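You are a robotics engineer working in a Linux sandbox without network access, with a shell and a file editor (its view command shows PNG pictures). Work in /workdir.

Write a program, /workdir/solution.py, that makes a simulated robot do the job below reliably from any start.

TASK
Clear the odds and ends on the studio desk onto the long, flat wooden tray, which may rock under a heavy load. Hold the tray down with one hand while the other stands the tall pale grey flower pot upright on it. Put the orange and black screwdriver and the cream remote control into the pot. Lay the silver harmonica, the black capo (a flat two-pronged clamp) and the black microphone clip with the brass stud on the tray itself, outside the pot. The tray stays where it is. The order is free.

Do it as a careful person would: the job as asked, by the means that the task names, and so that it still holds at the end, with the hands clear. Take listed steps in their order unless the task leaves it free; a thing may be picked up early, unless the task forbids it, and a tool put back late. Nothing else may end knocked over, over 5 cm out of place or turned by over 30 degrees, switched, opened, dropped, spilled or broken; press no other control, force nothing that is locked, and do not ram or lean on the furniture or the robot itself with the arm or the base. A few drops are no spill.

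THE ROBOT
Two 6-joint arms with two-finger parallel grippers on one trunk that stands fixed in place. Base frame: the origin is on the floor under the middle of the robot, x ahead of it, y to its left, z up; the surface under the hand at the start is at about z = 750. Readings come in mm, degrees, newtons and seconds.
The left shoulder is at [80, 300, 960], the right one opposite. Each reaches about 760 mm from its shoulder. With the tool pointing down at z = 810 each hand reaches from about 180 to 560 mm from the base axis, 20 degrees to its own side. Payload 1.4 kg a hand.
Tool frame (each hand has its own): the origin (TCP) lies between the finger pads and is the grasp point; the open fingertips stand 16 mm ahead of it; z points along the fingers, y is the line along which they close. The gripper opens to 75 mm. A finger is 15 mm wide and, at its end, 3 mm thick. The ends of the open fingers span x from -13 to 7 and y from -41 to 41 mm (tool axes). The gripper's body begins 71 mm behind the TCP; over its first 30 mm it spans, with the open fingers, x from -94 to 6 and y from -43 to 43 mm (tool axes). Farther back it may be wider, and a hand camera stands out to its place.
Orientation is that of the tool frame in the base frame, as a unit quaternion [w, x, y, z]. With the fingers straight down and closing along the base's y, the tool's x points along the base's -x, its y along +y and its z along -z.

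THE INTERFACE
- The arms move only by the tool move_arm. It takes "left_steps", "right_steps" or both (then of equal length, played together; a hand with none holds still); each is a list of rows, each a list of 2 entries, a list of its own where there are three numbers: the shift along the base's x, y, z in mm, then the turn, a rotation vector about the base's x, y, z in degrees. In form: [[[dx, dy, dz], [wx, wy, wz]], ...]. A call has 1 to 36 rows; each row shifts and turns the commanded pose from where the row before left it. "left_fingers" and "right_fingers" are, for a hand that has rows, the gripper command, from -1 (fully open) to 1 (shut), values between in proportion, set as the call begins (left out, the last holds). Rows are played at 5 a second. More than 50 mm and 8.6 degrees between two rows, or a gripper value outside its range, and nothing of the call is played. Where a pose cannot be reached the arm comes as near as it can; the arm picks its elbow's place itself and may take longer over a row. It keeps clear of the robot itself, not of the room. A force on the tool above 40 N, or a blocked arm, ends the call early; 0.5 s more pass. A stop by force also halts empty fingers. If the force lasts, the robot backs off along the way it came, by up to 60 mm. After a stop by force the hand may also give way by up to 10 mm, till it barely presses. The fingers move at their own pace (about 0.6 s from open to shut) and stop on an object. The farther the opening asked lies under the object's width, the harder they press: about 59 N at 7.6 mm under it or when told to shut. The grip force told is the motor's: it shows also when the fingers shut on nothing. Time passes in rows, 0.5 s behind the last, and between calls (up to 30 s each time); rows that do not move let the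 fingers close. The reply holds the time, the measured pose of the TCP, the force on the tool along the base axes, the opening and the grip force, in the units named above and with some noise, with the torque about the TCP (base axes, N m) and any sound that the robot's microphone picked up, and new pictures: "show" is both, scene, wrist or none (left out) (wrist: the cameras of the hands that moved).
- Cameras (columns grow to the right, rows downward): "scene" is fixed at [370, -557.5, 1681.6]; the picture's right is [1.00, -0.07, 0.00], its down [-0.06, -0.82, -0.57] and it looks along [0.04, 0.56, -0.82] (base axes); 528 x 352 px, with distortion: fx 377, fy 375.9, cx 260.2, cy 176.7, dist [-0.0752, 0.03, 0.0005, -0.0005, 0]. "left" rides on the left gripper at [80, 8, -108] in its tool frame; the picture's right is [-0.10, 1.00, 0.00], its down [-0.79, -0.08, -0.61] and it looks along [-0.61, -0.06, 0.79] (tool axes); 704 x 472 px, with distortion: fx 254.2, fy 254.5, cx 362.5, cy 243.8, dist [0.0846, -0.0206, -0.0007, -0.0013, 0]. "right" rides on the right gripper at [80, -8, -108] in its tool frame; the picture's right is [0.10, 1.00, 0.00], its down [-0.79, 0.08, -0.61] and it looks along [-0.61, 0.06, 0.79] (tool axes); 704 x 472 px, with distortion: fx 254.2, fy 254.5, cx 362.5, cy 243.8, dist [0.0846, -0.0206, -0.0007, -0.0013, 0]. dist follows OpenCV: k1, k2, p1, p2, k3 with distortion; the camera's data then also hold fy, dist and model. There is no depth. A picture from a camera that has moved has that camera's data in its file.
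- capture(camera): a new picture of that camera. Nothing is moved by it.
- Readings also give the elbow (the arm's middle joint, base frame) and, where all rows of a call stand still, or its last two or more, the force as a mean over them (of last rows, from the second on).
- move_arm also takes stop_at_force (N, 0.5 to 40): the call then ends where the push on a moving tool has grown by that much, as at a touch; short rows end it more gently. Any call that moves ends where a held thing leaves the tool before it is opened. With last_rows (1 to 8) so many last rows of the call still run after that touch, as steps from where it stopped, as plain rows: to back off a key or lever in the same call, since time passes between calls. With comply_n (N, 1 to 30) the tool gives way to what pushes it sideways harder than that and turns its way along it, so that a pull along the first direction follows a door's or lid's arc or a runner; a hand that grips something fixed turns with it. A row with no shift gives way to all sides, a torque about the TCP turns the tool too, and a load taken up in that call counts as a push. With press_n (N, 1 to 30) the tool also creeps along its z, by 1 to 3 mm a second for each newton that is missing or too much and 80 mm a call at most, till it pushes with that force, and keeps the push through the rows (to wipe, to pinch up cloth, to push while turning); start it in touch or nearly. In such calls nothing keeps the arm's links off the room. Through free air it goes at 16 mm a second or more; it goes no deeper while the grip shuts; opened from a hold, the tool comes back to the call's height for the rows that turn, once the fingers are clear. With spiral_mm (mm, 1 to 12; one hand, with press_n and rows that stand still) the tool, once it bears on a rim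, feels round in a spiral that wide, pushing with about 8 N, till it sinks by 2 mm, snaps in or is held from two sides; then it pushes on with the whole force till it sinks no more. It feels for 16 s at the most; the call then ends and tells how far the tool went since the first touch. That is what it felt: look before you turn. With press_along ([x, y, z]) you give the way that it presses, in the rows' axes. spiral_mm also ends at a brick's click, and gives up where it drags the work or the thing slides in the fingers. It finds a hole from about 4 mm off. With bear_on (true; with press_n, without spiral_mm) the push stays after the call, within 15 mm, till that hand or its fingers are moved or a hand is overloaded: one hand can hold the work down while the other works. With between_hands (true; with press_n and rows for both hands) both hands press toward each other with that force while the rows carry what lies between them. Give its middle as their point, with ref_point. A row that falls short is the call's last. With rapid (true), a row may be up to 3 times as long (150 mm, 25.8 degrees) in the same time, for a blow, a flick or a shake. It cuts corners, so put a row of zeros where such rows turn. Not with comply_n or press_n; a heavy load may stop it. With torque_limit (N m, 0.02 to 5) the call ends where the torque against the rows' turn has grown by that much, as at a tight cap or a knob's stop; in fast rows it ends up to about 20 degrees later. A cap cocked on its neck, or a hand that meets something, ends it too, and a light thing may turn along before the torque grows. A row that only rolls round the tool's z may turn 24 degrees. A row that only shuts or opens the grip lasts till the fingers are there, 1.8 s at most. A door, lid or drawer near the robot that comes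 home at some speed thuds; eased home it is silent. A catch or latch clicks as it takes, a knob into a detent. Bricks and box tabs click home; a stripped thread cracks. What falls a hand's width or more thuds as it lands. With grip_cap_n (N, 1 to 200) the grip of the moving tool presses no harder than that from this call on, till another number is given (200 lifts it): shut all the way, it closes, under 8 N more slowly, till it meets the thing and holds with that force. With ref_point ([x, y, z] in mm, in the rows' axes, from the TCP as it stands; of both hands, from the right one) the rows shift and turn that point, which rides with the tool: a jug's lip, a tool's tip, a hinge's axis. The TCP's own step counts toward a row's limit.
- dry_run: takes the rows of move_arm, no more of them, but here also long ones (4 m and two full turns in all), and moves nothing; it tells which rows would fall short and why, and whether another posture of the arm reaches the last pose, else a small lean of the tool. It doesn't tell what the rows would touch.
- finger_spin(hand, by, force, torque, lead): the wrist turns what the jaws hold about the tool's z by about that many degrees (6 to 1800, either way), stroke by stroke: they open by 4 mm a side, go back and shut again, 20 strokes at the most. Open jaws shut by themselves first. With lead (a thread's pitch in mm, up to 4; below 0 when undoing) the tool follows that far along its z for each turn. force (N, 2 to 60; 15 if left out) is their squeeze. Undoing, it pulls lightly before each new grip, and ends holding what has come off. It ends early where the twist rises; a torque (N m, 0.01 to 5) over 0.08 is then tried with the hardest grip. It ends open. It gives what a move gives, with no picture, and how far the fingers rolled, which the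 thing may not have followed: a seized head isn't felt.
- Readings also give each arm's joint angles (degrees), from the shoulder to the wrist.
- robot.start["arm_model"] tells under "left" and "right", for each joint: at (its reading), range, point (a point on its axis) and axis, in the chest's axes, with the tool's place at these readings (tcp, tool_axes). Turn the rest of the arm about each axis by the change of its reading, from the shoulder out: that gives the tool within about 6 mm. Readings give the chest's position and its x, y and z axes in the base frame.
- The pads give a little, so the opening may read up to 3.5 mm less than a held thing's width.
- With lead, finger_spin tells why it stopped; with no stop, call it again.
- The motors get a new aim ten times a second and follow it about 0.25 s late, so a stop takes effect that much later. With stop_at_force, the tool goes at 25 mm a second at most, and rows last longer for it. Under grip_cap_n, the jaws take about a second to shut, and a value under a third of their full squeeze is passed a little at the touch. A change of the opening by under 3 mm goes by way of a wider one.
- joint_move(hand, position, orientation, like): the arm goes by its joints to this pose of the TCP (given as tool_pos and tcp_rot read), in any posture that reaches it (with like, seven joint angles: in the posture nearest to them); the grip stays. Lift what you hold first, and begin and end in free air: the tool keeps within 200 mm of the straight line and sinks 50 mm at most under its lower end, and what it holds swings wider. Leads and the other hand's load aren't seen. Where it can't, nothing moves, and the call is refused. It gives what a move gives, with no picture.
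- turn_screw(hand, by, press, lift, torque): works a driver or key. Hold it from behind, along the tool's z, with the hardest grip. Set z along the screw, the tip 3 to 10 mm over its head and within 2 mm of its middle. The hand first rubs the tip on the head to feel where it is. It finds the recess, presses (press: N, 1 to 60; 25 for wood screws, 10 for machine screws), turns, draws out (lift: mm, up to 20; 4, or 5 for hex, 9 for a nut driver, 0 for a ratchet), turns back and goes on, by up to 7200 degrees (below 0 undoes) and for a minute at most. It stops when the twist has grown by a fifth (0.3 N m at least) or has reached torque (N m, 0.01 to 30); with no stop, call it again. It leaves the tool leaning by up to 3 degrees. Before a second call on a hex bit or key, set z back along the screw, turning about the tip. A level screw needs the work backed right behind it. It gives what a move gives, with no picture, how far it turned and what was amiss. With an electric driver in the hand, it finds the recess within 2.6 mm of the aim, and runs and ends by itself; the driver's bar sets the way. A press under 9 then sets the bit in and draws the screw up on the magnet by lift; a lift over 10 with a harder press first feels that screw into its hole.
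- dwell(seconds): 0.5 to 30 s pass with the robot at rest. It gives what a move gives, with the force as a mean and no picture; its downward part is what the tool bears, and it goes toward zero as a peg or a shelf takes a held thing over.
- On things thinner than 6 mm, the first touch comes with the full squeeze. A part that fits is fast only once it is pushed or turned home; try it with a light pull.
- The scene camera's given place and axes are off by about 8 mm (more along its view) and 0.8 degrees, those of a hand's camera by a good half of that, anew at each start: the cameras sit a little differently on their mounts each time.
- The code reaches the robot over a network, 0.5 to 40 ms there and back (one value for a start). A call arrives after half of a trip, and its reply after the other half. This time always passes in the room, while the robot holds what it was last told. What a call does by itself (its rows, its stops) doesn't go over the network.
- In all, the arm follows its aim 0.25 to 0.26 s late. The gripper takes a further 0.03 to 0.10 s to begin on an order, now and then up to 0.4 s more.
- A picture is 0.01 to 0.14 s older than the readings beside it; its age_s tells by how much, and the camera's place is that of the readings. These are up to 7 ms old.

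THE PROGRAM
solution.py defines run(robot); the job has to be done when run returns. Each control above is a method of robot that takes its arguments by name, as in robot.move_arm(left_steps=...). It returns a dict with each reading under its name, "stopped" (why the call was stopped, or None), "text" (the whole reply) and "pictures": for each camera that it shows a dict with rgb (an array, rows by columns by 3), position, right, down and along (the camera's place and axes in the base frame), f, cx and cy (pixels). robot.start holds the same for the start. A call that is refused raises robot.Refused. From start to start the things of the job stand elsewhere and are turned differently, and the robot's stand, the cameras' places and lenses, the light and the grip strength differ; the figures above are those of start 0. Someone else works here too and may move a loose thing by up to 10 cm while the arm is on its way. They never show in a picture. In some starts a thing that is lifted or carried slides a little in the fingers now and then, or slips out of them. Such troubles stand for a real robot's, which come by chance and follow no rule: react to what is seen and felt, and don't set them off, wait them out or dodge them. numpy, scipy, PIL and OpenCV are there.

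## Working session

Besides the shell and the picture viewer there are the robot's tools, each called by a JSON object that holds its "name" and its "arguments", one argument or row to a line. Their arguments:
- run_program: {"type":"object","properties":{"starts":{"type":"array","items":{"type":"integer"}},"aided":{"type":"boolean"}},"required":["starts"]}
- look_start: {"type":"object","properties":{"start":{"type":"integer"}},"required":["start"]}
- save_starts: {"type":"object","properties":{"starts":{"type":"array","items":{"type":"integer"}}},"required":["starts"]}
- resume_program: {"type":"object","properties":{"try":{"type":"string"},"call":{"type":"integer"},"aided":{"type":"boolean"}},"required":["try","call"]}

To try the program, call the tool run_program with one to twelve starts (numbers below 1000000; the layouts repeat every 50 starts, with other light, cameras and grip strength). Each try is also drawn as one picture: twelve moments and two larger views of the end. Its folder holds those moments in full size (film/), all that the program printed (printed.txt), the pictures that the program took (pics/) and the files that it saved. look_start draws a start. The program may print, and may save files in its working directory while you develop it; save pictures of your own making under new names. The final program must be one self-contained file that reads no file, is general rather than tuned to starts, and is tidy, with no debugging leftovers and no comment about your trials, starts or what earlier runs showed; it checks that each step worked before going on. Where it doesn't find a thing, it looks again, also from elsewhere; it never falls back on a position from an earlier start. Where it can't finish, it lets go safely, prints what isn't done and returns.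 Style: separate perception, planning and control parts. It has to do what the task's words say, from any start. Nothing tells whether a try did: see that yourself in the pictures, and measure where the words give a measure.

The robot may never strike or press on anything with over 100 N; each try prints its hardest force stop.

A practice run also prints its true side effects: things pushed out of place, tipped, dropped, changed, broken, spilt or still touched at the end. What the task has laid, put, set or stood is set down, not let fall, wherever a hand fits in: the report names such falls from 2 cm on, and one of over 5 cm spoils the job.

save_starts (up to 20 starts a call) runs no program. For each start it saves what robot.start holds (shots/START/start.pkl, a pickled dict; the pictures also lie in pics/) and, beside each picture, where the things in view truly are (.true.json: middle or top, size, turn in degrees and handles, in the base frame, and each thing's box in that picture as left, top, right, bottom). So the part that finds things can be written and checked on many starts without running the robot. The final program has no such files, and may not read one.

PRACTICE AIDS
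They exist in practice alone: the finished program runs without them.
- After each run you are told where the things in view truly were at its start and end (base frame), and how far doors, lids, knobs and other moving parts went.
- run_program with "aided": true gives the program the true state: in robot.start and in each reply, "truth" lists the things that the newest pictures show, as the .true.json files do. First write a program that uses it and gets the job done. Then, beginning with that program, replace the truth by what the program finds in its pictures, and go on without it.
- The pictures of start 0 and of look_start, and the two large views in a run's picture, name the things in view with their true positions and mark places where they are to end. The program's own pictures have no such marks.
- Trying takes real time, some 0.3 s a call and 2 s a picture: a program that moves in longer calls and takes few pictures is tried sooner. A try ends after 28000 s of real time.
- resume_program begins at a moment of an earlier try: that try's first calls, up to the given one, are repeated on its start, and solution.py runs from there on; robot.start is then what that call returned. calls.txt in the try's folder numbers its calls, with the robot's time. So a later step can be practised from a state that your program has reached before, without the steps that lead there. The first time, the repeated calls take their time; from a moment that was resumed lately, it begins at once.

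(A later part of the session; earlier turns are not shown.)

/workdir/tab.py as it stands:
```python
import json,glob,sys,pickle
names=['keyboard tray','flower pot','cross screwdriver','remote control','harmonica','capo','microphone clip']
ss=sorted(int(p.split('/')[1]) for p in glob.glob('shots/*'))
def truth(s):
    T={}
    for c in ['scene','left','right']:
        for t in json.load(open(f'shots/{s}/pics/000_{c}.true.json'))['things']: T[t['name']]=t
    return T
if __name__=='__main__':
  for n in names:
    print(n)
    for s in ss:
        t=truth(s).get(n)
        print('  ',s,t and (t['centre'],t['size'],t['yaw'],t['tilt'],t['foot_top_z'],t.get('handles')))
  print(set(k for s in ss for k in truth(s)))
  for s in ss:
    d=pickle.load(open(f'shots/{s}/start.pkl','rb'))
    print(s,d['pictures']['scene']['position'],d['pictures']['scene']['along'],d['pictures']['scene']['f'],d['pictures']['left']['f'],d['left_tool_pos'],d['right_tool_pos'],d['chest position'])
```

View /workdir/pics/m2.png

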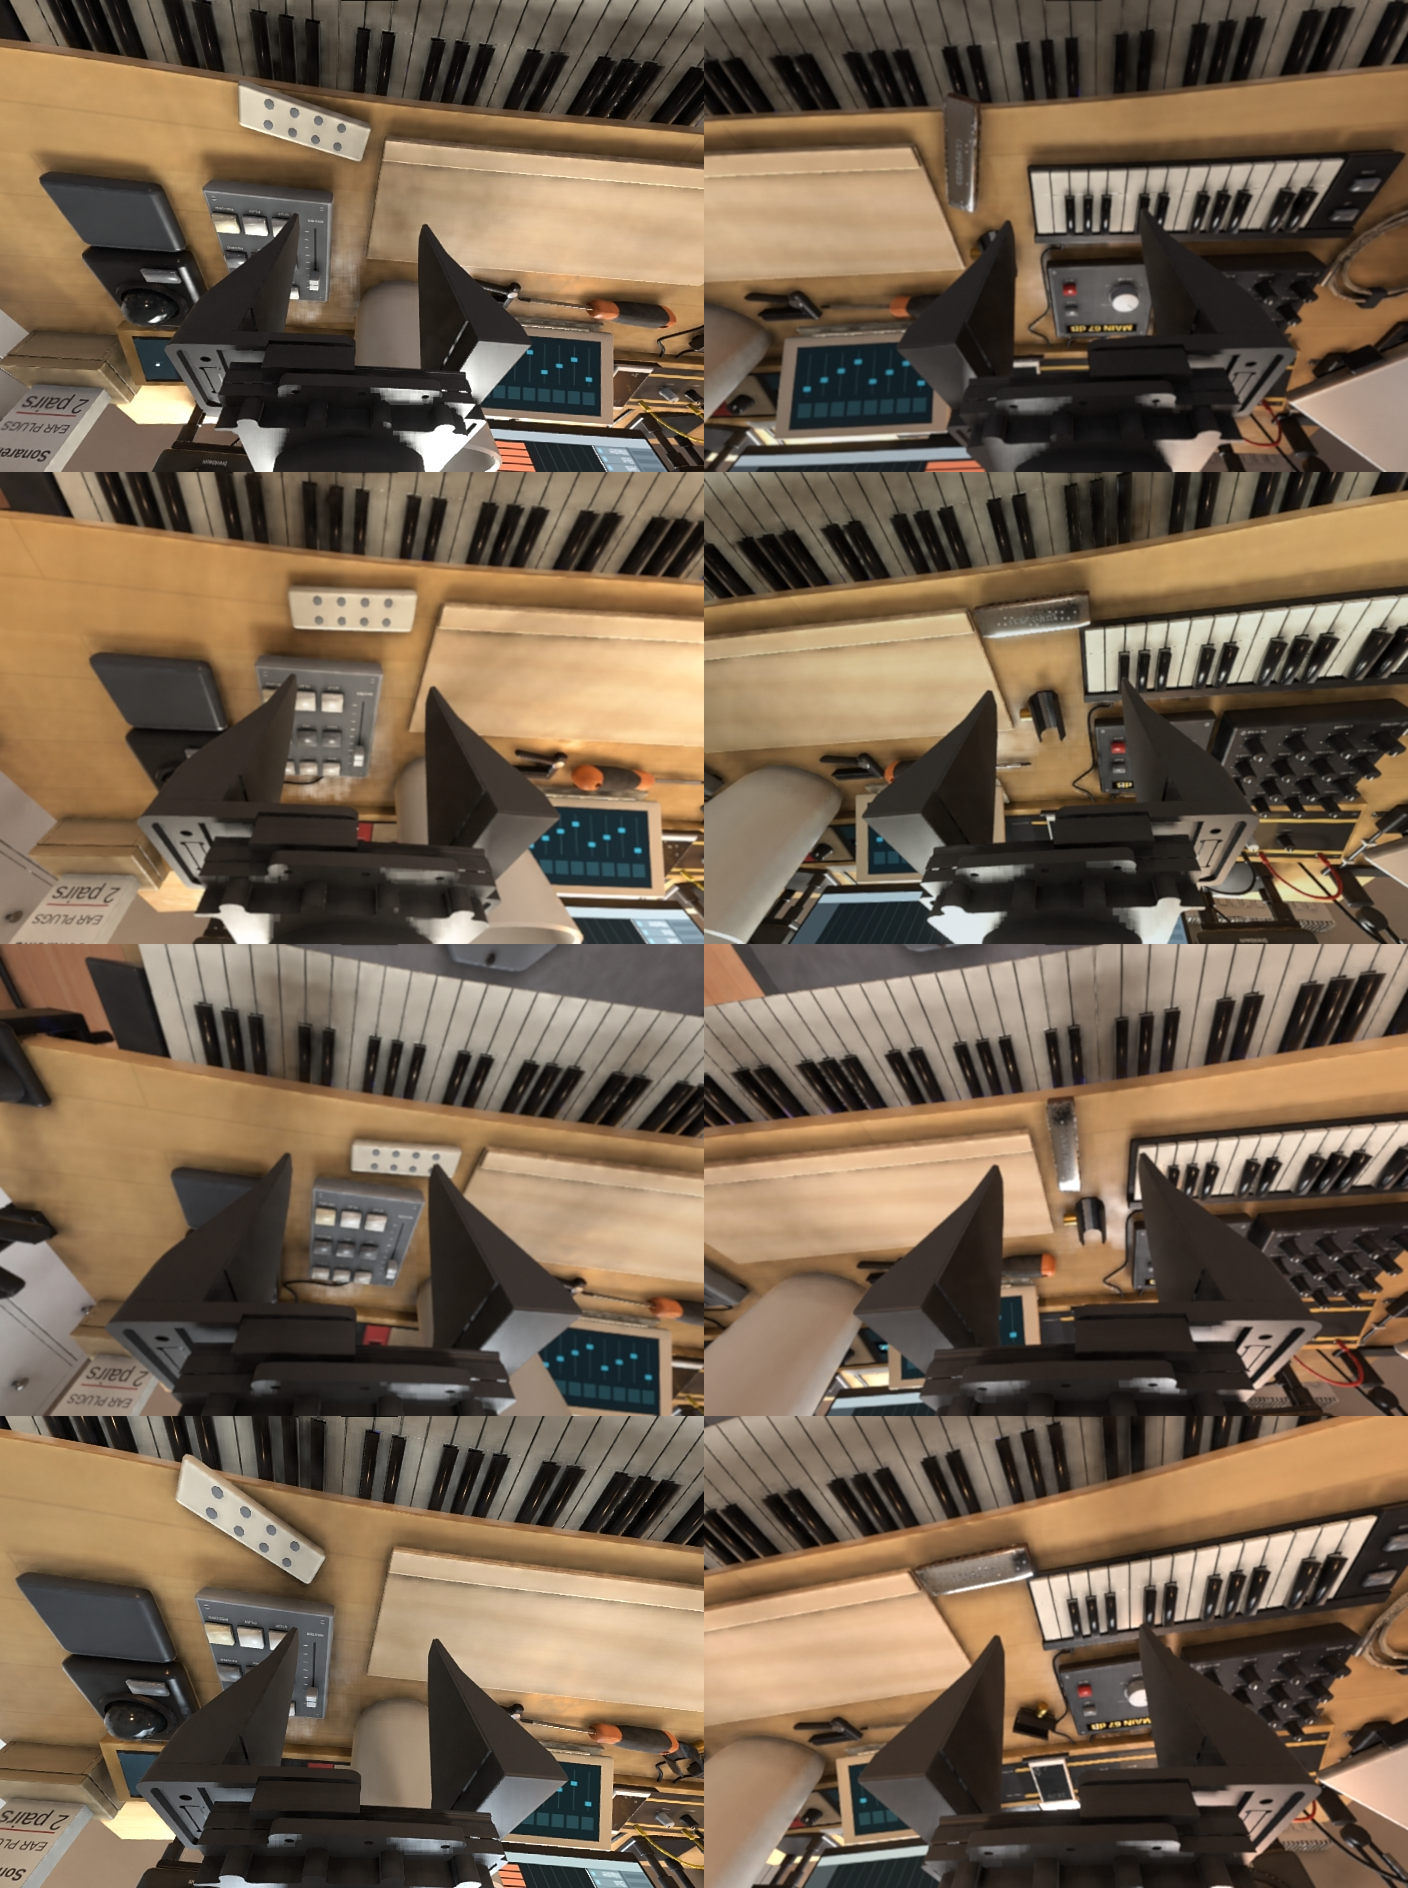

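View /workdir/pics/m3.png

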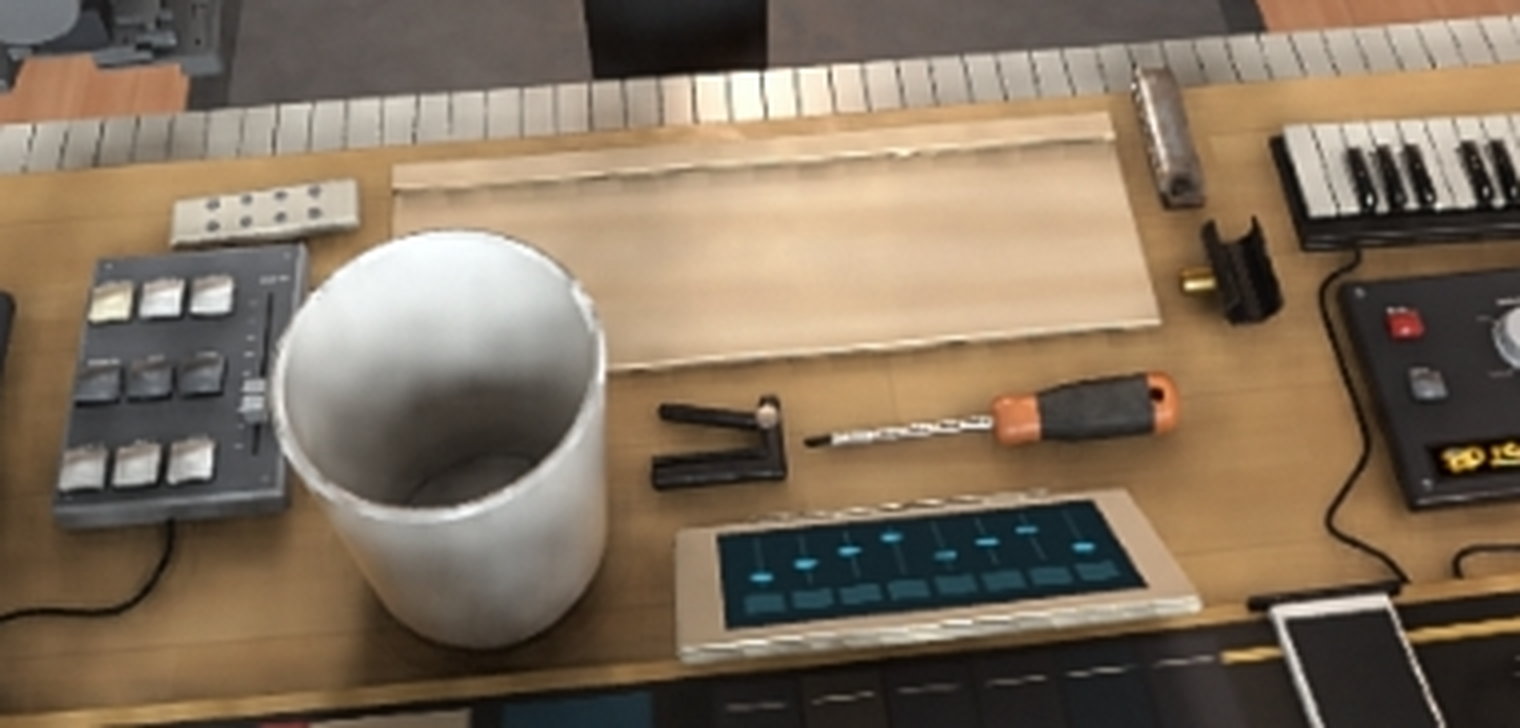

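{"name": "save_starts", "arguments": {
  "starts": [20,21,22,23,24,25,26,27,28,29,30,31,32,33,34,35]
}}

```text
shots/20: start.pkl, pics/000_scene.true.json, pics/000_right.true.json, pics/000_left.true.json
shots/21: start.pkl, pics/000_scene.true.json, pics/000_right.true.json, pics/000_left.true.json
shots/22: start.pkl, pics/000_scene.true.json, pics/000_right.true.json, pics/000_left.true.json
shots/23: start.pkl, pics/000_scene.true.json, pics/000_right.true.json, pics/000_left.true.json
shots/24: start.pkl, pics/000_scene.true.json, pics/000_right.true.json, pics/000_left.true.json
shots/25: start.pkl, pics/000_scene.true.json, pics/000_right.true.json, pics/000_left.true.json
shots/26: start.pkl, pics/000_scene.true.json, pics/000_right.true.json, pics/000_left.true.json
shots/27: start.pkl, pics/000_scene.true.json, pics/000_right.true.json, pics/000_left.true.json
shots/28: start.pkl, pics/000_scene.true.json, pics/000_right.true.json, pics/000_left.true.json
shots/29: start.pkl, pics/000_scene.true.json, pics/000_right.true.json, pics/000_left.true.json
shots/30: start.pkl, pics/000_scene.true.json, pics/000_right.true.json, pics/000_left.true.json
shots/31: start.pkl, pics/000_scene.true.json, pics/000_right.true.json, pics/000_left.true.json
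shots/32: start.pkl, pics/000_scene.true.json, pics/000_right.true.json, pics/000_left.true.json
shots/33: start.pkl, pics/000_scene.true.json, pics/000_right.true.json, pics/000_left.true.json
shots/34: start.pkl, pics/000_scene.true.json, pics/000_right.true.json, pics/000_left.true.json
shots/35: start.pkl, pics/000_scene.true.json, pics/000_right.true.json, pics/000_left.true.json
```

```bash
cd /workdir; cat > tab2.py <<'E'
from tab import *
import numpy as np
from scipy.spatial.transform import Rotation as Ro
np.set_printoptions(precision=2,suppress=True,linewidth=200)
for s in ss:
    T=truth(s); c=np.array(T['keyboard tray']['centre'])
    print(s,c[:2],T['keyboard tray']['yaw'],' | '.join((f"{n[:4]} {T[n]['centre'][0]-c[0]:.0f},{T[n]['centre'][1]-c[1]:.0f},{T[n]['yaw']:.0f}" if n in T else '-') for n in names[1:]))
for s in ss[:14]:
    d=pickle.load(open(f'shots/{s}/start.pkl','rb'))
    for h in ['left','right']:
        q=d[h+'_tcp_rot'];R=Ro.from_quat(q,scalar_first=True).as_matrix();p=d['pictures'][h]
        print(s,h,R.T@(p['position']-d[h+'_tool_pos']),R.T@p['right'],R.T@p['along'],p['f'],p['cx'],p['cy'],p['dist'])
for s in ss:
    T=truth(s)
    if 'transport controller' in T: print(s,T['transport controller'],T['keyboard tray']['centre'])
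E
python3 tab2.py
```

```text
0 [400. -10.] -90.0 flow 170,-160,-90 | cros 130,110,-90 | remo -49,-291,-3 | harm -65,279,-90 | capo 124,-38,-90 | micr 128,262,-96
1 [450. -60.] -90.0 flow 170,-160,-90 | cros 130,110,-90 | remo -76,-290,170 | harm -61,262,162 | capo 124,-38,-90 | micr 50,262,-90
2 [400.  40.] -90.0 flow 170,-160,-90 | cros 130,110,-90 | remo -72,-417,-171 | harm -46,271,-174 | capo 124,-38,-90 | micr 59,269,179
3 [450. -10.] -90.0 flow 170,-160,-90 | cros 137,125,87 | remo -63,-297,3 | harm -65,279,-90 | capo 124,-38,-90 | micr 50,262,-90
4 [500.  40.] -90.0 flow 170,-160,-90 | cros 130,110,-90 | remo -50,-295,4 | harm -52,253,178 | capo 124,-38,-90 | micr 50,262,-90
5 [450. -10.] -90.0 flow 170,-160,-90 | cros 130,110,-90 | remo -72,-385,6 | harm -65,279,-90 | capo 124,-38,-90 | micr 50,262,-90
6 [450. -60.] -90.0 flow 170,-160,-90 | cros 127,116,-87 | remo -64,-291,164 | harm -65,279,-90 | capo 124,-38,-90 | micr 50,262,-90
7 [450. -60.] -90.0 flow 169,-173,-88 | cros 130,110,-90 | remo -78,-320,169 | harm -65,279,-90 | capo 124,-38,-90 | micr 141,269,-132
8 [450. -60.] -90.0 flow 170,-160,-90 | cros 130,110,-90 | remo -71,-331,153 | harm -65,279,-90 | capo 124,-38,-90 | micr 156,271,143
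9 [400. -10.] -90.0 flow 170,-160,-90 | cros 128,154,89 | remo -65,-305,0 | harm -65,279,-90 | capo 124,-38,-90 | micr 50,262,-90
10 [450. -10.] -90.0 flow 170,-160,-90 | cros 130,110,-90 | remo -65,-305,0 | harm -83,351,-93 | capo 124,-38,-90 | micr 50,262,-90
11 [500. -10.] -90.0 flow 170,-160,-90 | cros 124,116,-88 | remo -52,-335,-174 | harm -65,279,-90 | capo 124,-38,-90 | micr 50,262,-90
12 [500. -10.] -90.0 flow 170,-160,-90 | cros 130,110,-90 | remo -66,-403,25 | harm -65,279,-90 | capo 124,-38,-90 | micr 68,273,179
13 [450. -60.] -90.0 flow 170,-160,-90 | cros 124,158,-88 | remo -77,-368,1 | harm -48,264,161 | capo 124,-38,-90 | micr 50,262,-90
14 [450. -60.] -90.0 flow 170,-160,-90 | cros 130,110,-90 | remo -70,-306,27 | harm -65,279,-90 | capo 124,-38,-90 | micr 50,262,-90
15 [450. -10.] -90.0 flow 170,-160,-90 | cros 130,110,-90 | remo -66,-346,-177 | harm -65,279,-90 | capo 124,-38,-90 | micr 61,266,99
16 [450. -60.] -90.0 flow 170,-160,-90 | cros 130,110,-90 | remo -68,-339,-27 | harm -65,279,-90 | capo 124,-38,-90 | micr 68,274,-90
17 [400. -10.] -90.0 flow 170,-160,-90 | cros 130,110,-90 | remo -65,-367,-22 | harm -65,279,-90 | capo 124,-38,-90 | micr -7,267,82
18 [400. -10.] -90.0 flow 170,-160,-90 | cros 130,110,-90 | remo -65,-305,0 | harm -23,272,16 | capo 124,-38,-90 | micr 132,260,-174
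19 [400. -10.] -90.0 flow 170,-160,-90 | cros 130,110,-90 | remo -74,-358,179 | harm -65,279,-90 | capo 124,-38,-90 | micr 85,260,94
20 [450.  40.] -90.0 flow 181,-163,-91 | cros 130,110,-90 | remo -70,-354,153 | harm -65,279,-90 | capo 124,-38,-90 | micr 32,264,-83
21 [500. -10.] -90.0 flow 170,-160,-90 | cros 130,110,-90 | remo -65,-305,0 | harm -65,279,-90 | capo 124,-38,-90 | micr 8,261,1
22 [450.  40.] -90.0 flow 170,-160,-90 | cros 131,158,-89 | remo -48,-308,179 | harm -65,279,-90 | capo 124,-38,-90 | micr 0,266,-102
23 [443.  38.] -88.0 flow 177,-158,-90 | cros 137,112,-90 | remo -73,-298,-179 | harm -50,277,13 | capo 131,-36,-90 | micr 57,264,-90
24 [450. -10.] -90.0 flow 170,-160,-90 | cros 130,110,-90 | remo -65,-305,0 | harm -65,279,-90 | capo 124,-38,-90 | micr 147,262,-179
25 [400. -60.] -90.0 flow 170,-160,-90 | cros 130,110,-90 | remo -66,-316,-15 | harm -65,279,-90 | capo 124,-38,-90 | micr 6,264,99
26 [450. -10.] -90.0 flow 164,-164,179 | cros 130,110,-90 | remo -65,-305,0 | harm -47,279,-171 | capo 124,-38,-90 | micr 50,262,-90
27 [450. -60.] -90.0 flow 170,-160,-90 | cros 121,122,-84 | remo -64,-345,165 | harm -46,286,-1 | capo 124,-38,-90 | micr 50,262,-90
28 [450. -10.] -90.0 flow 170,-160,-90 | cros 130,110,-90 | remo -65,-305,0 | harm -88,358,90 | capo 124,-38,-90 | micr -22,267,-89
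29 [500. -10.] -90.0 flow 170,-160,-90 | cros 130,110,-90 | remo -65,-305,0 | harm -65,279,-90 | capo 124,-38,-90 | micr 157,268,-55
30 [450. -10.] -90.0 flow 170,-160,-90 | cros 130,110,-90 | remo -68,-289,-175 | harm -65,279,-90 | capo 124,-38,-90 | micr 50,262,-90
31 [450.  40.] -90.0 flow 170,-160,-90 | cros 130,110,-90 | remo -72,-340,-11 | harm -65,279,-90 | capo 124,-38,-90 | micr -4,266,-95
32 [450. -60.] -90.0 flow 170,-160,-90 | cros 130,110,-90 | remo -74,-296,-169 | harm -49,266,-13 | capo 124,-38,-90 | micr 113,272,62
33 [450. -10.] -90.0 flow 170,-160,-90 | cros 121,128,97 | remo -66,-332,-173 | harm -65,279,-90 | capo 124,-38,-90 | micr 29,271,174
34 [400. -10.] -90.0 flow 170,-160,-90 | cros 133,137,93 | remo -69,-295,-168 | harm -46,261,10 | capo 124,-38,-90 | micr 50,262,-90
35 [400. -10.] -90.0 flow 170,-160,-90 | cros 127,142,-84 | remo -61,-365,163 | harm -65,279,-90 | capo 124,-38,-90 | micr 50,262,-90
0 left [  79.13    7.55 -107.94] [-0.1  1.  -0. ] [-0.61 -0.06  0.79] 254.2 362.5 243.8 [ 0.08 -0.02 -0.   -0.    0.  ]
0 right [  79.73   -7.2  -108.18] [0.1 1.  0. ] [-0.61  0.06  0.79] 254.2 362.5 243.8 [ 0.08 -0.02 -0.   -0.    0.  ]
1 left [  79.17    7.69 -108.03] [-0.1  1.   0. ] [-0.61 -0.06  0.79] 254.2 362.5 243.8 [ 0.08 -0.02 -0.   -0.    0.  ]
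1 right [  77.96   -7.56 -105.4 ] [ 0.1  1.  -0. ] [-0.61  0.06  0.79] 254.2 362.5 243.8 [ 0.08 -0.02 -0.   -0.    0.  ]
2 left [  79.74    7.5  -107.64] [-0.1  1.   0. ] [-0.61 -0.06  0.79] 254.2 362.5 243.8 [ 0.08 -0.02 -0.   -0.    0.  ]
2 right [  79.44   -7.55 -108.2 ] [0.1 1.  0. ] [-0.61  0.06  0.79] 254.2 362.5 243.8 [ 0.08 -0.02 -0.   -0.    0.  ]
3 left [  79.79    8.01 -107.99] [-0.1   0.99  0.  ] [-0.61 -0.06  0.79] 254.2 362.5 243.8 [ 0.08 -0.02 -0.   -0.    0.  ]
3 right [  79.8    -7.38 -108.02] [0.09 1.   0.  ] [-0.61  0.06  0.79] 254.2 362.5 243.8 [ 0.08 -0.02 -0.   -0.    0.  ]
4 left [  79.62    8.27 -107.97] [-0.1  1.   0. ] [-0.61 -0.06  0.79] 254.2 362.5 243.8 [ 0.08 -0.02 -0.   -0.    0.  ]
4 right [  79.74   -7.6  -108.34] [0.1 1.  0. ] [-0.61  0.06  0.79] 254.2 362.5 243.8 [ 0.08 -0.02 -0.   -0.    0.  ]
5 left [  79.95    8.15 -107.93] [-0.1  1.   0. ] [-0.61 -0.06  0.79] 254.2 362.5 243.8 [ 0.08 -0.02 -0.   -0.    0.  ]
5 right [  79.58   -7.25 -107.92] [0.1 1.  0. ] [-0.61  0.06  0.79] 254.2 362.5 243.8 [ 0.08 -0.02 -0.   -0.    0.  ]
6 left [  79.52    7.55 -108.09] [-0.1  1.  -0. ] [-0.61 -0.06  0.79] 254.2 362.5 243.8 [ 0.08 -0.02 -0.   -0.    0.  ]
6 right [  79.12   -7.8  -107.84] [ 0.1  1.  -0. ] [-0.61  0.06  0.79] 254.2 362.5 243.8 [ 0.08 -0.02 -0.   -0.    0.  ]
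7 left [  79.27    7.6  -108.07] [-0.1  1.  -0. ] [-0.61 -0.06  0.79] 254.2 362.5 243.8 [ 0.08 -0.02 -0.   -0.    0.  ]
7 right [  79.48   -7.56 -107.85] [ 0.1  1.  -0. ] [-0.61  0.06  0.79] 254.2 362.5 243.8 [ 0.08 -0.02 -0.   -0.    0.  ]
8 left [  79.18    7.86 -107.83] [-0.1  1.  -0. ] [-0.61 -0.06  0.79] 254.2 362.5 243.8 [ 0.08 -0.02 -0.   -0.    0.  ]
8 right [  79.87   -7.54 -108.07] [0.1 1.  0. ] [-0.61  0.06  0.79] 254.2 362.5 243.8 [ 0.08 -0.02 -0.   -0.    0.  ]
9 left [  79.55    7.35 -108.04] [-0.1  1.  -0. ] [-0.61 -0.06  0.79] 254.2 362.5 243.8 [ 0.08 -0.02 -0.   -0.    0.  ]
9 right [  79.73   -7.77 -107.81] [0.1 1.  0. ] [-0.61  0.06  0.79] 254.2 362.5 243.8 [ 0.08 -0.02 -0.   -0.    0.  ]
10 left [  79.43    7.98 -107.82] [-0.1  1.   0. ] [-0.61 -0.06  0.79] 254.2 362.5 243.8 [ 0.08 -0.02 -0.   -0.    0.  ]
10 right [  79.69   -7.71 -107.95] [0.1 1.  0. ] [-0.61  0.06  0.79] 254.2 362.5 243.8 [ 0.08 -0.02 -0.   -0.    0.  ]
11 left [  80.41    8.42 -108.08] [-0.1  1.   0. ] [-0.61 -0.06  0.79] 254.2 362.5 243.8 [ 0.08 -0.02 -0.   -0.    0.  ]
11 right [  79.87   -8.17 -108.26] [ 0.1  1.  -0. ] [-0.61  0.06  0.79] 254.2 362.5 243.8 [ 0.08 -0.02 -0.   -0.    0.  ]
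12 left [  79.23    7.69 -107.79] [-0.1  1.   0. ] [-0.61 -0.06  0.79] 254.2 362.5 243.8 [ 0.08 -0.02 -0.   -0.    0.  ]
12 right [  79.6    -7.63 -108.17] [ 0.1  1.  -0. ] [-0.61  0.06  0.79] 254.2 362.5 243.8 [ 0.08 -0.02 -0.   -0.    0.  ]
13 left [  80.1     7.54 -107.86] [-0.1  1.   0. ] [-0.61 -0.06  0.79] 254.2 362.5 243.8 [ 0.08 -0.02 -0.   -0.    0.  ]
13 right [  79.79   -8.21 -108.09] [ 0.1  1.  -0. ] [-0.61  0.06  0.79] 254.2 362.5 243.8 [ 0.08 -0.02 -0.   -0.    0.  ]
2 {'name': 'transport controller', 'centre': [465.0, -285.0, 763.0], 'size': [122.0, 160.0, 26.0], 'yaw': -90.0, 'tilt': 0, 'foot_top_z': [750.0, 776.0], 'box': [309, 149, 447, 294]} [400.0, 40.0, 757.0]
```

```bash
cd /workdir; mkdir -p dev; cat > dev/kin.py <<'E'
import numpy as np, pickle
from scipy.spatial.transform import Rotation as Ro
np.set_printoptions(precision=2,suppress=True,linewidth=200)
IDX=[0,1,3,4,5,6]
def rot(ax,deg):
    ax=np.asarray(ax,float); return Ro.from_rotvec(ax/np.linalg.norm(ax)*np.radians(deg)).as_matrix()
DOWN=np.diag([-1.,1,-1])
class Kin:
    def __init__(s,m,chest=(0,0,960)):
        s.at=np.array(m['at'])[IDX]; s.rng=np.array(m['range'])[IDX]
        s.pt=np.array(m['point'])[IDX]+chest; s.ax=np.array(m['axis'])[IDX]; s.ax/=np.linalg.norm(s.ax,axis=1)[:,None]
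        s.tcp=np.array(m['tcp'])+chest; s.R=Ro.from_matrix(np.array(m['tool_axes']).T).as_matrix()
    def fk(s,q,full=False):
        R=np.eye(3);t=np.zeros(3);P=[];A=[]
        for i in range(6):
            P.append(R@s.pt[i]+t);A.append(R@s.ax[i])
            Ri=rot(s.ax[i],q[i]-s.at[i]); t=R@(s.pt[i]-Ri@s.pt[i])+t; R=R@Ri
        if full: return R@s.tcp+t,R@s.R,np.array(P),np.array(A)
        return R@s.tcp+t,R@s.R
    def ik(s,p,Rt,q=None):
        q=s.at.copy() if q is None else np.array(q,float)
        for it in range(60):
            p0,R0,P,A=s.fk(q,True)
            e=np.r_[p-p0,200*Ro.from_matrix(Rt@R0.T).as_rotvec()]
            if np.linalg.norm(e)<0.2: break
            J=np.vstack([np.cross(A,p0-P).T,200*A.T])
            d=np.linalg.solve(J.T@J+100*np.eye(6),J.T@e); d=np.degrees(d); d*=min(1,15/np.abs(d).max())
            q=np.clip(q+d,s.rng[:,0],s.rng[:,1])
        return q,np.linalg.norm(e)
if __name__=='__main__':
    d=pickle.load(open('shots/0/start.pkl','rb'))
    K={h:Kin(d['arm_model'][h]) for h in ['left','right']}
    for nm,h,p in [('capo','right',(624,-48,765)),('capo','right',(624,2,765)),('capo','left',(624,2,765)),('capo','right',(574,-48,765)),('sd','left',(630,106,768)),('sd','left',(630,206,768)),('potnear','right',(600,-120,915)),('potside','right',(670,-190,915)),('high','left',(450,100,1000)),('high','left',(350,200,1000))]:
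        print(nm,h,p)
        for yaw in [0,90,-90]:
            best=None
            for tx in range(-60,61,10):
                for ty in range(-60,31,10):
                    R=Ro.from_rotvec(np.radians([tx,ty,0])).as_matrix()@rot([0,0,1],yaw)@DOWN
                    if best and np.hypot(tx,ty)>=best[0]: continue
                    q,e=K[h].ik(np.array(p,float),R)
                    if e<1: best=(np.hypot(tx,ty),tx,ty,q)
            print('   yaw',yaw,best)
E
time python3 dev/kin.py
```

```text
capo right (624, -48, 765)
   yaw 0 (np.float64(31.622776601683793), 10, -30, array([23.19, 75.96, 35.24, 37.26, 92.49, 22.48]))
   yaw 90 (np.float64(28.284271247461902), 20, -20, array([ 25.18,  75.37,  36.27,  41.51,  80.76, -62.61]))
   yaw -90 (np.float64(20.0), 0, -20, array([ 22.3 ,  74.94,  37.34,  49.11,  97.46, 111.08]))
capo right (624, 2, 765)
   yaw 0 (np.float64(36.05551275463989), 20, -30, array([25.09, 80.55, 28.32, 35.37, 84.95, 26.72]))
   yaw 90 (np.float64(31.622776601683793), 10, -30, array([ 33.55,  88.1 ,  13.77,  47.2 ,  97.83, -58.68]))
   yaw -90 (np.float64(22.360679774997898), 10, -20, array([ 24.37,  79.38,  31.  ,  47.25,  89.17, 114.53]))
capo left (624, 2, 765)
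   yaw 0 (np.float64(36.05551275463989), -20, -30, array([24.72, 79.23, 30.97, 34.07, 84.74, 26.42]))
   yaw 90 (np.float64(22.360679774997898), -10, -20, array([ 23.99,  78.29,  33.19,  46.16,  89.02, 114.18]))
   yaw -90 (np.float64(31.622776601683793), -10, -30, array([ 33.21,  84.4 ,  21.26,  43.55,  97.68, -58.92]))
capo right (574, -48, 765)
   yaw 0 (np.float64(22.360679774997898), 10, -20, array([24.03, 70.99, 42.79, 43.88, 89.04, 24.22]))
   yaw 90 (np.float64(14.142135623730951), 10, -10, array([ 28.83,  84.94,  13.77,  67.48,  86.1 , -60.73]))
   yaw -90 (np.float64(10.0), 0, -10, array([ 23.21,  70.13,  44.61,  56.06,  93.93, 112.89]))
sd left (630, 106, 768)
   yaw 0 (np.float64(30.0), 0, -30, array([20.28, 74.31, 36.82, 40.43, 99.98, 17.74]))
   yaw 90 (np.float64(20.0), 0, -20, array([ 16.29,  68.55,  49.55,  42.64,  95.51, 105.36]))
   yaw -90 (np.float64(22.360679774997898), -10, -20, array([ 22.21,  74.77,  36.2 ,  46.73,  88.35, -67.47]))
sd left (630, 206, 768)
   yaw 0 (np.float64(22.360679774997898), -10, -20, array([ 6.62, 79.28, 25.25, 54.31, 82.55,  8.01]))
   yaw 90 (np.float64(10.0), 0, -10, array([ 5.28, 78.09, 27.92, 64.01, 90.92, 95.2 ]))
   yaw -90 (np.float64(20.0), 0, -20, array([ 15.06,  67.33,  51.99,  41.29,  95.1 , -75.82]))
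potnear right (600, -120, 915)
   yaw 0 (np.float64(30.0), 0, -30, array([19.98, 57.72, 35.77, 58.02, 99.84, 17.48]))
   yaw 90 (np.float64(22.360679774997898), 10, -20, array([ 22.04,  57.93,  35.68,  64.09,  88.28, -67.63]))
   yaw -90 (np.float64(20.0), 0, -20, array([ 15.72,  51.15,  49.12,  60.43,  95.32, 104.82]))
potside right (670, -190, 915)
   yaw 0 (np.float64(40.0), 0, -40, array([11.58, 61.62, 32.5 , 46.45, 97.41,  8.92]))
   yaw 90 (np.float64(31.622776601683793), 10, -30, array([ 13.48,  61.77,  32.43,  54.25,  87.4 , -75.8 ]))
   yaw -90 (np.float64(30.0), 0, -30, array([ 7.14, 57.46, 41.53, 51.18, 93.57, 96.19]))
high left (450, 100, 1000)
   yaw 0 (np.float64(14.142135623730951), -10, -10, array([22.86, 37.39, 49.99, 79.49, 84.72, 23.46]))
   yaw 90 (np.float64(10.0), -10, 0, array([ 18.13,  31.5 ,  62.01,  83.34,  80.48, 108.38]))
   yaw -90 (np.float64(10.0), 0, -10, array([ 34.05,  37.95,  50.  ,  83.73,  95.58, -56.36]))
high left (350, 200, 1000)
   yaw 0 (np.float64(0.0), 0, 0, array([16.66, 17.18, 80.2 , 82.62, 90.  , 16.66]))
   yaw 90 (np.float64(0.0), 0, 0, array([ 10.92,   5.14,  94.67,  80.19,  90.  , 100.92]))
   yaw -90 (np.float64(0.0), 0, 0, array([ 26.43,  11.45,  87.41,  81.13,  90.  , -63.56]))
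real	0m15.166s
user	0m14.886s
sys	0m0.065s
```

```bash
cd /workdir; cat > dev/common.txt <<'E'
import numpy as np, pickle, time
from scipy.spatial.transform import Rotation as Ro
np.set_printoptions(precision=1,suppress=True,linewidth=200)
DOWN=np.diag([-1.,1,-1])
def rv(*a): return Ro.from_rotvec(np.radians(a)).as_matrix()
def ori(yaw=0,tx=0,ty=0): return rv(tx,ty,0)@rv(0,0,yaw)@DOWN
class X:
    def __init__(s,robot):
        s.r=robot; s.last=robot.start; s.log=[('start',robot.start)]
        s.cmd={h:s.pose(h) for h in ['left','right']}
    def pose(s,h): return np.array(s.last[h+'_tool_pos']),Ro.from_quat(s.last[h+'_tcp_rot'],scalar_first=True).as_matrix()
    def go(s,h,p=None,R=None,step=30,hold=2,tag='',**kw):
        p0,R0=s.cmd[h]; p=p0 if p is None else np.array(p,float); R=R0 if R is None else R
        w=np.degrees(Ro.from_matrix(R@R0.T).as_rotvec()); d=p-p0
        n=int(max(1,np.ceil(np.linalg.norm(d)/step),np.ceil(np.linalg.norm(w)/7)))
        rows=[[list(d/n),list(w/n)]]*n+[[[0,0,0],[0,0,0]]]*hold
        if 'f' in kw: kw[h+'_fingers']=kw.pop('f')
        s.last=s.r.move_arm(**{h+'_steps':rows},**kw); s.cmd[h]=(p,R)
        s.rep(h,tag); return s.last
    def rep(s,h,tag=''):
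        p,R=s.cmd[h]; pm,Rm=s.pose(h); L=s.last
        print(len(s.log),tag,h,'t',L['time_s'],'cmd',p,'err',pm-p,np.degrees(Ro.from_matrix(Rm@R.T).as_rotvec()),'F',L[h+'_ft_force'],L[h+'_wrist_torque'],'w',L[h+'_width'],L[h+'_grasp_force'],'q',L[h+'_joint angles'],L['stopped'])
        s.log.append((tag,L))
    def save(s):
        out=[]
        for t,L in s.log:
            out.append((t,L))
        pickle.dump(out,open('log.pkl','wb'))
E
cat dev/common.txt > solution.py; cat >> solution.py <<'E'
def run(robot):
    x=X(robot)
    print(robot.start.keys()); print(robot.start.get('truth'))
    print([a for a in dir(robot) if not a.startswith('_')])
    try:
        for i in range(3): x.go('left',tag='still')
        for p,R in [((380,250,950),ori()),((400,100,950),ori()),((400,0,900),ori()),((450,100,900),ori(-45)),((450,100,900),ori(-90)),((450,150,850),ori(-90)),((450,100,900),ori(45)),((450,100,900),ori(80)),((500,100,900),ori(0,0,-15)),((400,150,850),ori(0,0,-20)),((400,100,950),ori()),((480,260,840),ori()),((380,300,950),ori())]:
            x.go('left',p,R,show='wrist')
        for p,R in [((380,-300,950),ori()),((400,-150,980),ori()),((400,-50,920),ori()),((430,-120,920),ori(45)),((430,-120,920),ori(90)),((400,-150,900),ori(-70)),((400,-150,980),ori()),((400,-200,1020),ori(0,0,-15)),((500,-190,1020),ori(0,0,-25)),((380,-300,950),ori()),((370,-307,830),ori())]:
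            x.go('right',p,R,show='wrist')
        print(x.last['text'])
        c=robot.capture(camera='scene'); print(c.keys(),c['text']); x.log.append(('scene',c))
        print(robot.dry_run(left_steps=[[[300,0,0],[0,0,0]]]))
    finally: x.save()
E
```

```text
(no output)
```

{"name": "run_program", "arguments": {
  "starts": [3],
  "aided": true
}}

```text
start 3: the program ran to its end; ended at 59 s after 29 calls; force stops 0; side effects: none; picture: runs/003_start3/film.png
truly, at the start (base frame, mm): capo middle [574.0, -48.0, 756.0], turned -90.0 degrees; keyboard tray middle [450.0, -10.0, 757.0], turned -90.0 degrees; flower pot middle [620.0, -170.0, 843.0], turned -90.0 degrees; cross screwdriver middle [587.0, 115.0, 765.0], turned 87.0 degrees; remote control middle [387.0, -307.0, 755.0], turned 3.0 degrees; harmonica middle [385.0, 269.0, 760.0], turned -90.0 degrees; microphone clip middle [500.0, 252.0, 765.0], turned -90.0 degrees; fifth c mini keyboard key middle [431.0, 320.0, 767.0], turned to -0.0 degrees (shut 0.0, open 3.0); fourth b mini keyboard key middle [429.0, 338.0, 767.0], turned to -0.0 degrees (shut 0.0, open 3.0); stop key middle [471.0, -323.0, 779.0], slid to -0.0 (shut 0.0, open 3.0); fourth a sharp mini keyboard key middle [448.0, 347.0, 773.0], turned to -0.0 degrees (shut 0.0, open 3.0); fourth a mini keyboard key middle [426.0, 357.0, 767.0], turned to -0.0 degrees (shut 0.0, open 3.0); play key middle [471.0, -351.0, 779.0], slid to -0.0 (shut 0.0, open 3.0); fourth g sharp mini keyboard key middle [449.0, 365.0, 773.0], turned to -0.0 degrees (shut 0.0, open 3.0); fourth g mini keyboard key middle [426.0, 375.0, 767.0], turned to -0.0 degrees (shut 0.0, open 3.0); record key middle [471.0, -379.0,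 779.0], slid to -0.0 (shut 0.0, open 3.0)
truly, at the end (base frame, mm): capo middle [574.0, -48.0, 756.0], turned -90.0 degrees; keyboard tray middle [450.0, -10.0, 757.0], turned -90.0 degrees; flower pot middle [620.0, -170.0, 843.0], turned -90.0 degrees; cross screwdriver middle [587.0, 115.0, 765.0], turned 87.0 degrees; remote control middle [387.0, -307.0, 755.0], turned 3.0 degrees; harmonica middle [385.0, 269.0, 760.0], turned -90.0 degrees; microphone clip middle [500.0, 252.0, 765.0], turned -90.0 degrees; stop key middle [471.0, -323.0, 779.0], slid to -0.0 (shut 0.0, open 3.0); play key middle [471.0, -351.0, 779.0], slid to -0.0 (shut 0.0, open 3.0); record key middle [471.0, -379.0, 779.0], slid to -0.0 (shut 0.0, open 3.0); sixth f sharp piano key middle [356.0, -303.0, 682.0], turned to -0.0 degrees (shut 0.0, open 4.0); sixth g sharp piano key middle [356.0, -327.0, 682.0], turned to -0.0 degrees (shut 0.0, open 4.0); solo key middle [522.0, -323.0, 779.0], slid to -0.0 (shut 0.0, open 3.0); sixth a sharp piano key middle [356.0, -350.0, 682.0], turned to -0.0 degrees (shut 0.0, open 4.0); transport controller middle [515.0, -335.0, 763.0], turned -90.0 degrees; sixth d sharp piano key middle [356.0, -256.0, 682.0], turned to -0.0 degrees (shut 0.0, open 4.0)
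truly, parts that move: fifth c mini keyboard key turns from 0 (shut) to 3 (open) degrees: -0 at the start, -0 to -0 on the way, -0 at the end; fourth b mini keyboard key turns from 0 (shut) to 3 (open) degrees: -0 at the start, -0 to -0 on the way, -0 at the end; stop key slides from 0 (shut) to 3 (open) mm: -0 at the start, -0 to -0 on the way, -0 at the end; fourth a sharp mini keyboard key turns from 0 (shut) to 3 (open) degrees: -0 at the start, -0 to -0 on the way, -0 at the end; fourth a mini keyboard key turns from 0 (shut) to 3 (open) degrees: -0 at the start, -0 to -0 on the way, -0 at the end; play key slides from 0 (shut) to 3 (open) mm: -0 at the start, -0 to -0 on the way, -0 at the end; fourth g sharp mini keyboard key turns from 0 (shut) to 3 (open) degrees: -0 at the start, -0 to -0 on the way, -0 at the end; fourth g mini keyboard key turns from 0 (shut) to 3 (open) degrees: -0 at the start, -0 to -0 on the way, -0 at the end
'centre': [620.0, -170.0, 843.0], 'size': [148.0, 144.0, 185.0], 'yaw': -90.0, 'tilt': 0, 'foot_top_z': [750.0, 935.0]}, {'name': 'cross screwdriver', 'centre': [587.0, 115.0, 765.0], 'size': [204.0, 34.0, 31.0], 'yaw': 87.0, 'tilt': 0, 'foot_top_z': [750.0, 781.0], 'handles': [[584.0, 59.0, 765.0]]}, {'name': 'remote control', 'centre': [387.0, -307.0, 755.0], 'size': [34.0, 110.0, 11.0], 'yaw': 3.0, 'tilt': 0, 'foot_top_z': [750.0, 761.0]}, {'name': 'harmonica', 'centre': [385.0, 269.0, 760.0], 'size': [102.0, 28.0, 21.0], 'yaw': -90.0, 'tilt': 0, 'foot_top_z': [750.0, 771.0]}, {'name': 'microphone clip', 'centre': [500.0, 252.0, 765.0], 'size': [52.0, 55.0, 30.0], 'yaw': -90.0, 'tilt': 0, 'foot_top_z': [750.0, 780.0]}, {'name': 'stop key', 'centre': [471.0, -323.0, 779.0], 'handles': [[471.0, -323.0, 781.0]], 'moves': 'slides',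 'axis': [0.0, 0.0, -1.0], 'now': -0.0, 'shut_open': [0.0, 3.0]}, {'name': 'play key', 'centre': [471.0, -351.0, 779.0], 'handles': [[471.0, -351.0, 781.0]], 'moves': 'slides', 'axis': [0.0, 0.0, -1.0], 'now': -0.0, 'shut_open': [0.0, 3.0]}, {'name': 'record key', 'centre': [471.0, -379.0, 779.0], 'handles': [[471.0, -379.0, 781.0]], 'moves': 'slides', 'axis': [0.0, 0.0, -1.0], 'now': -0.0, 'shut_open': [0.0, 3.0]}, {'name': 'sixth f sharp piano key', 'centre': [356.0, -303.0, 682.0], 'handles': [[321.0, -303.0, 692.0]], 'moves': 'turns', 'axis': [0.0, -1.0, 0.0], 'pivot': [424.0, -303.0, 672.0], 'now': -0.0, 'shut_open': [0.0, 4.0]}, {'name': 'sixth g sharp piano key', 'centre': [356.0, -327.0, 682.0], 'handles': [[321.0, -327.0, 692.0]], 'moves': 'turns', 'axis': [0.0, -1.0, 0.0], 'pivot': [424.0, -327.0, 672.0], 'now': -0.0, 'shut_open': [0.0, 4.0]}, {'name': 'solo key', 'centre': [522.0, -323.0, 779.0], 'handles': [[522.0, -323.0, 781.0]], 'moves': 'slides', 'axis': [0.0, 0.0, -1.0], 'now': -0.0, 'shut_open': [0.0, 3.0]}, {'name': 'sixth a sharp piano key', 'centre': [356.0, -350.0, 682.0], 'handles': [[321.0, -350.0, 692.0]], 'moves': 'turns', 'axis': [0.0, -1.0, 0.0], 'pivot': [424.0, -350.0, 672.0], 'now': -0.0, 'shut_open': [0.0, 4.0]}, {'name': 'transport controller', 'centre': [515.0, -335.0, 763.0], 'size': [122.0, 160.0, 26.0], 'yaw': -90.0, 'tilt': 0, 'foot_top_z': [750.0, 776.0]}, {'name': 'sixth d sharp piano key', 'centre': [356.0, -256.0, 682.0], 'handles': [[321.0, -256.0, 692.0]], 'moves': 'turns', 'axis': [0.0, -1.0, 0.0], 'pivot': [424.0, -256.0, 672.0], 'now': -0.0, 'shut_open': [0.0, 4.0]}], 'pictures': {}}
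```

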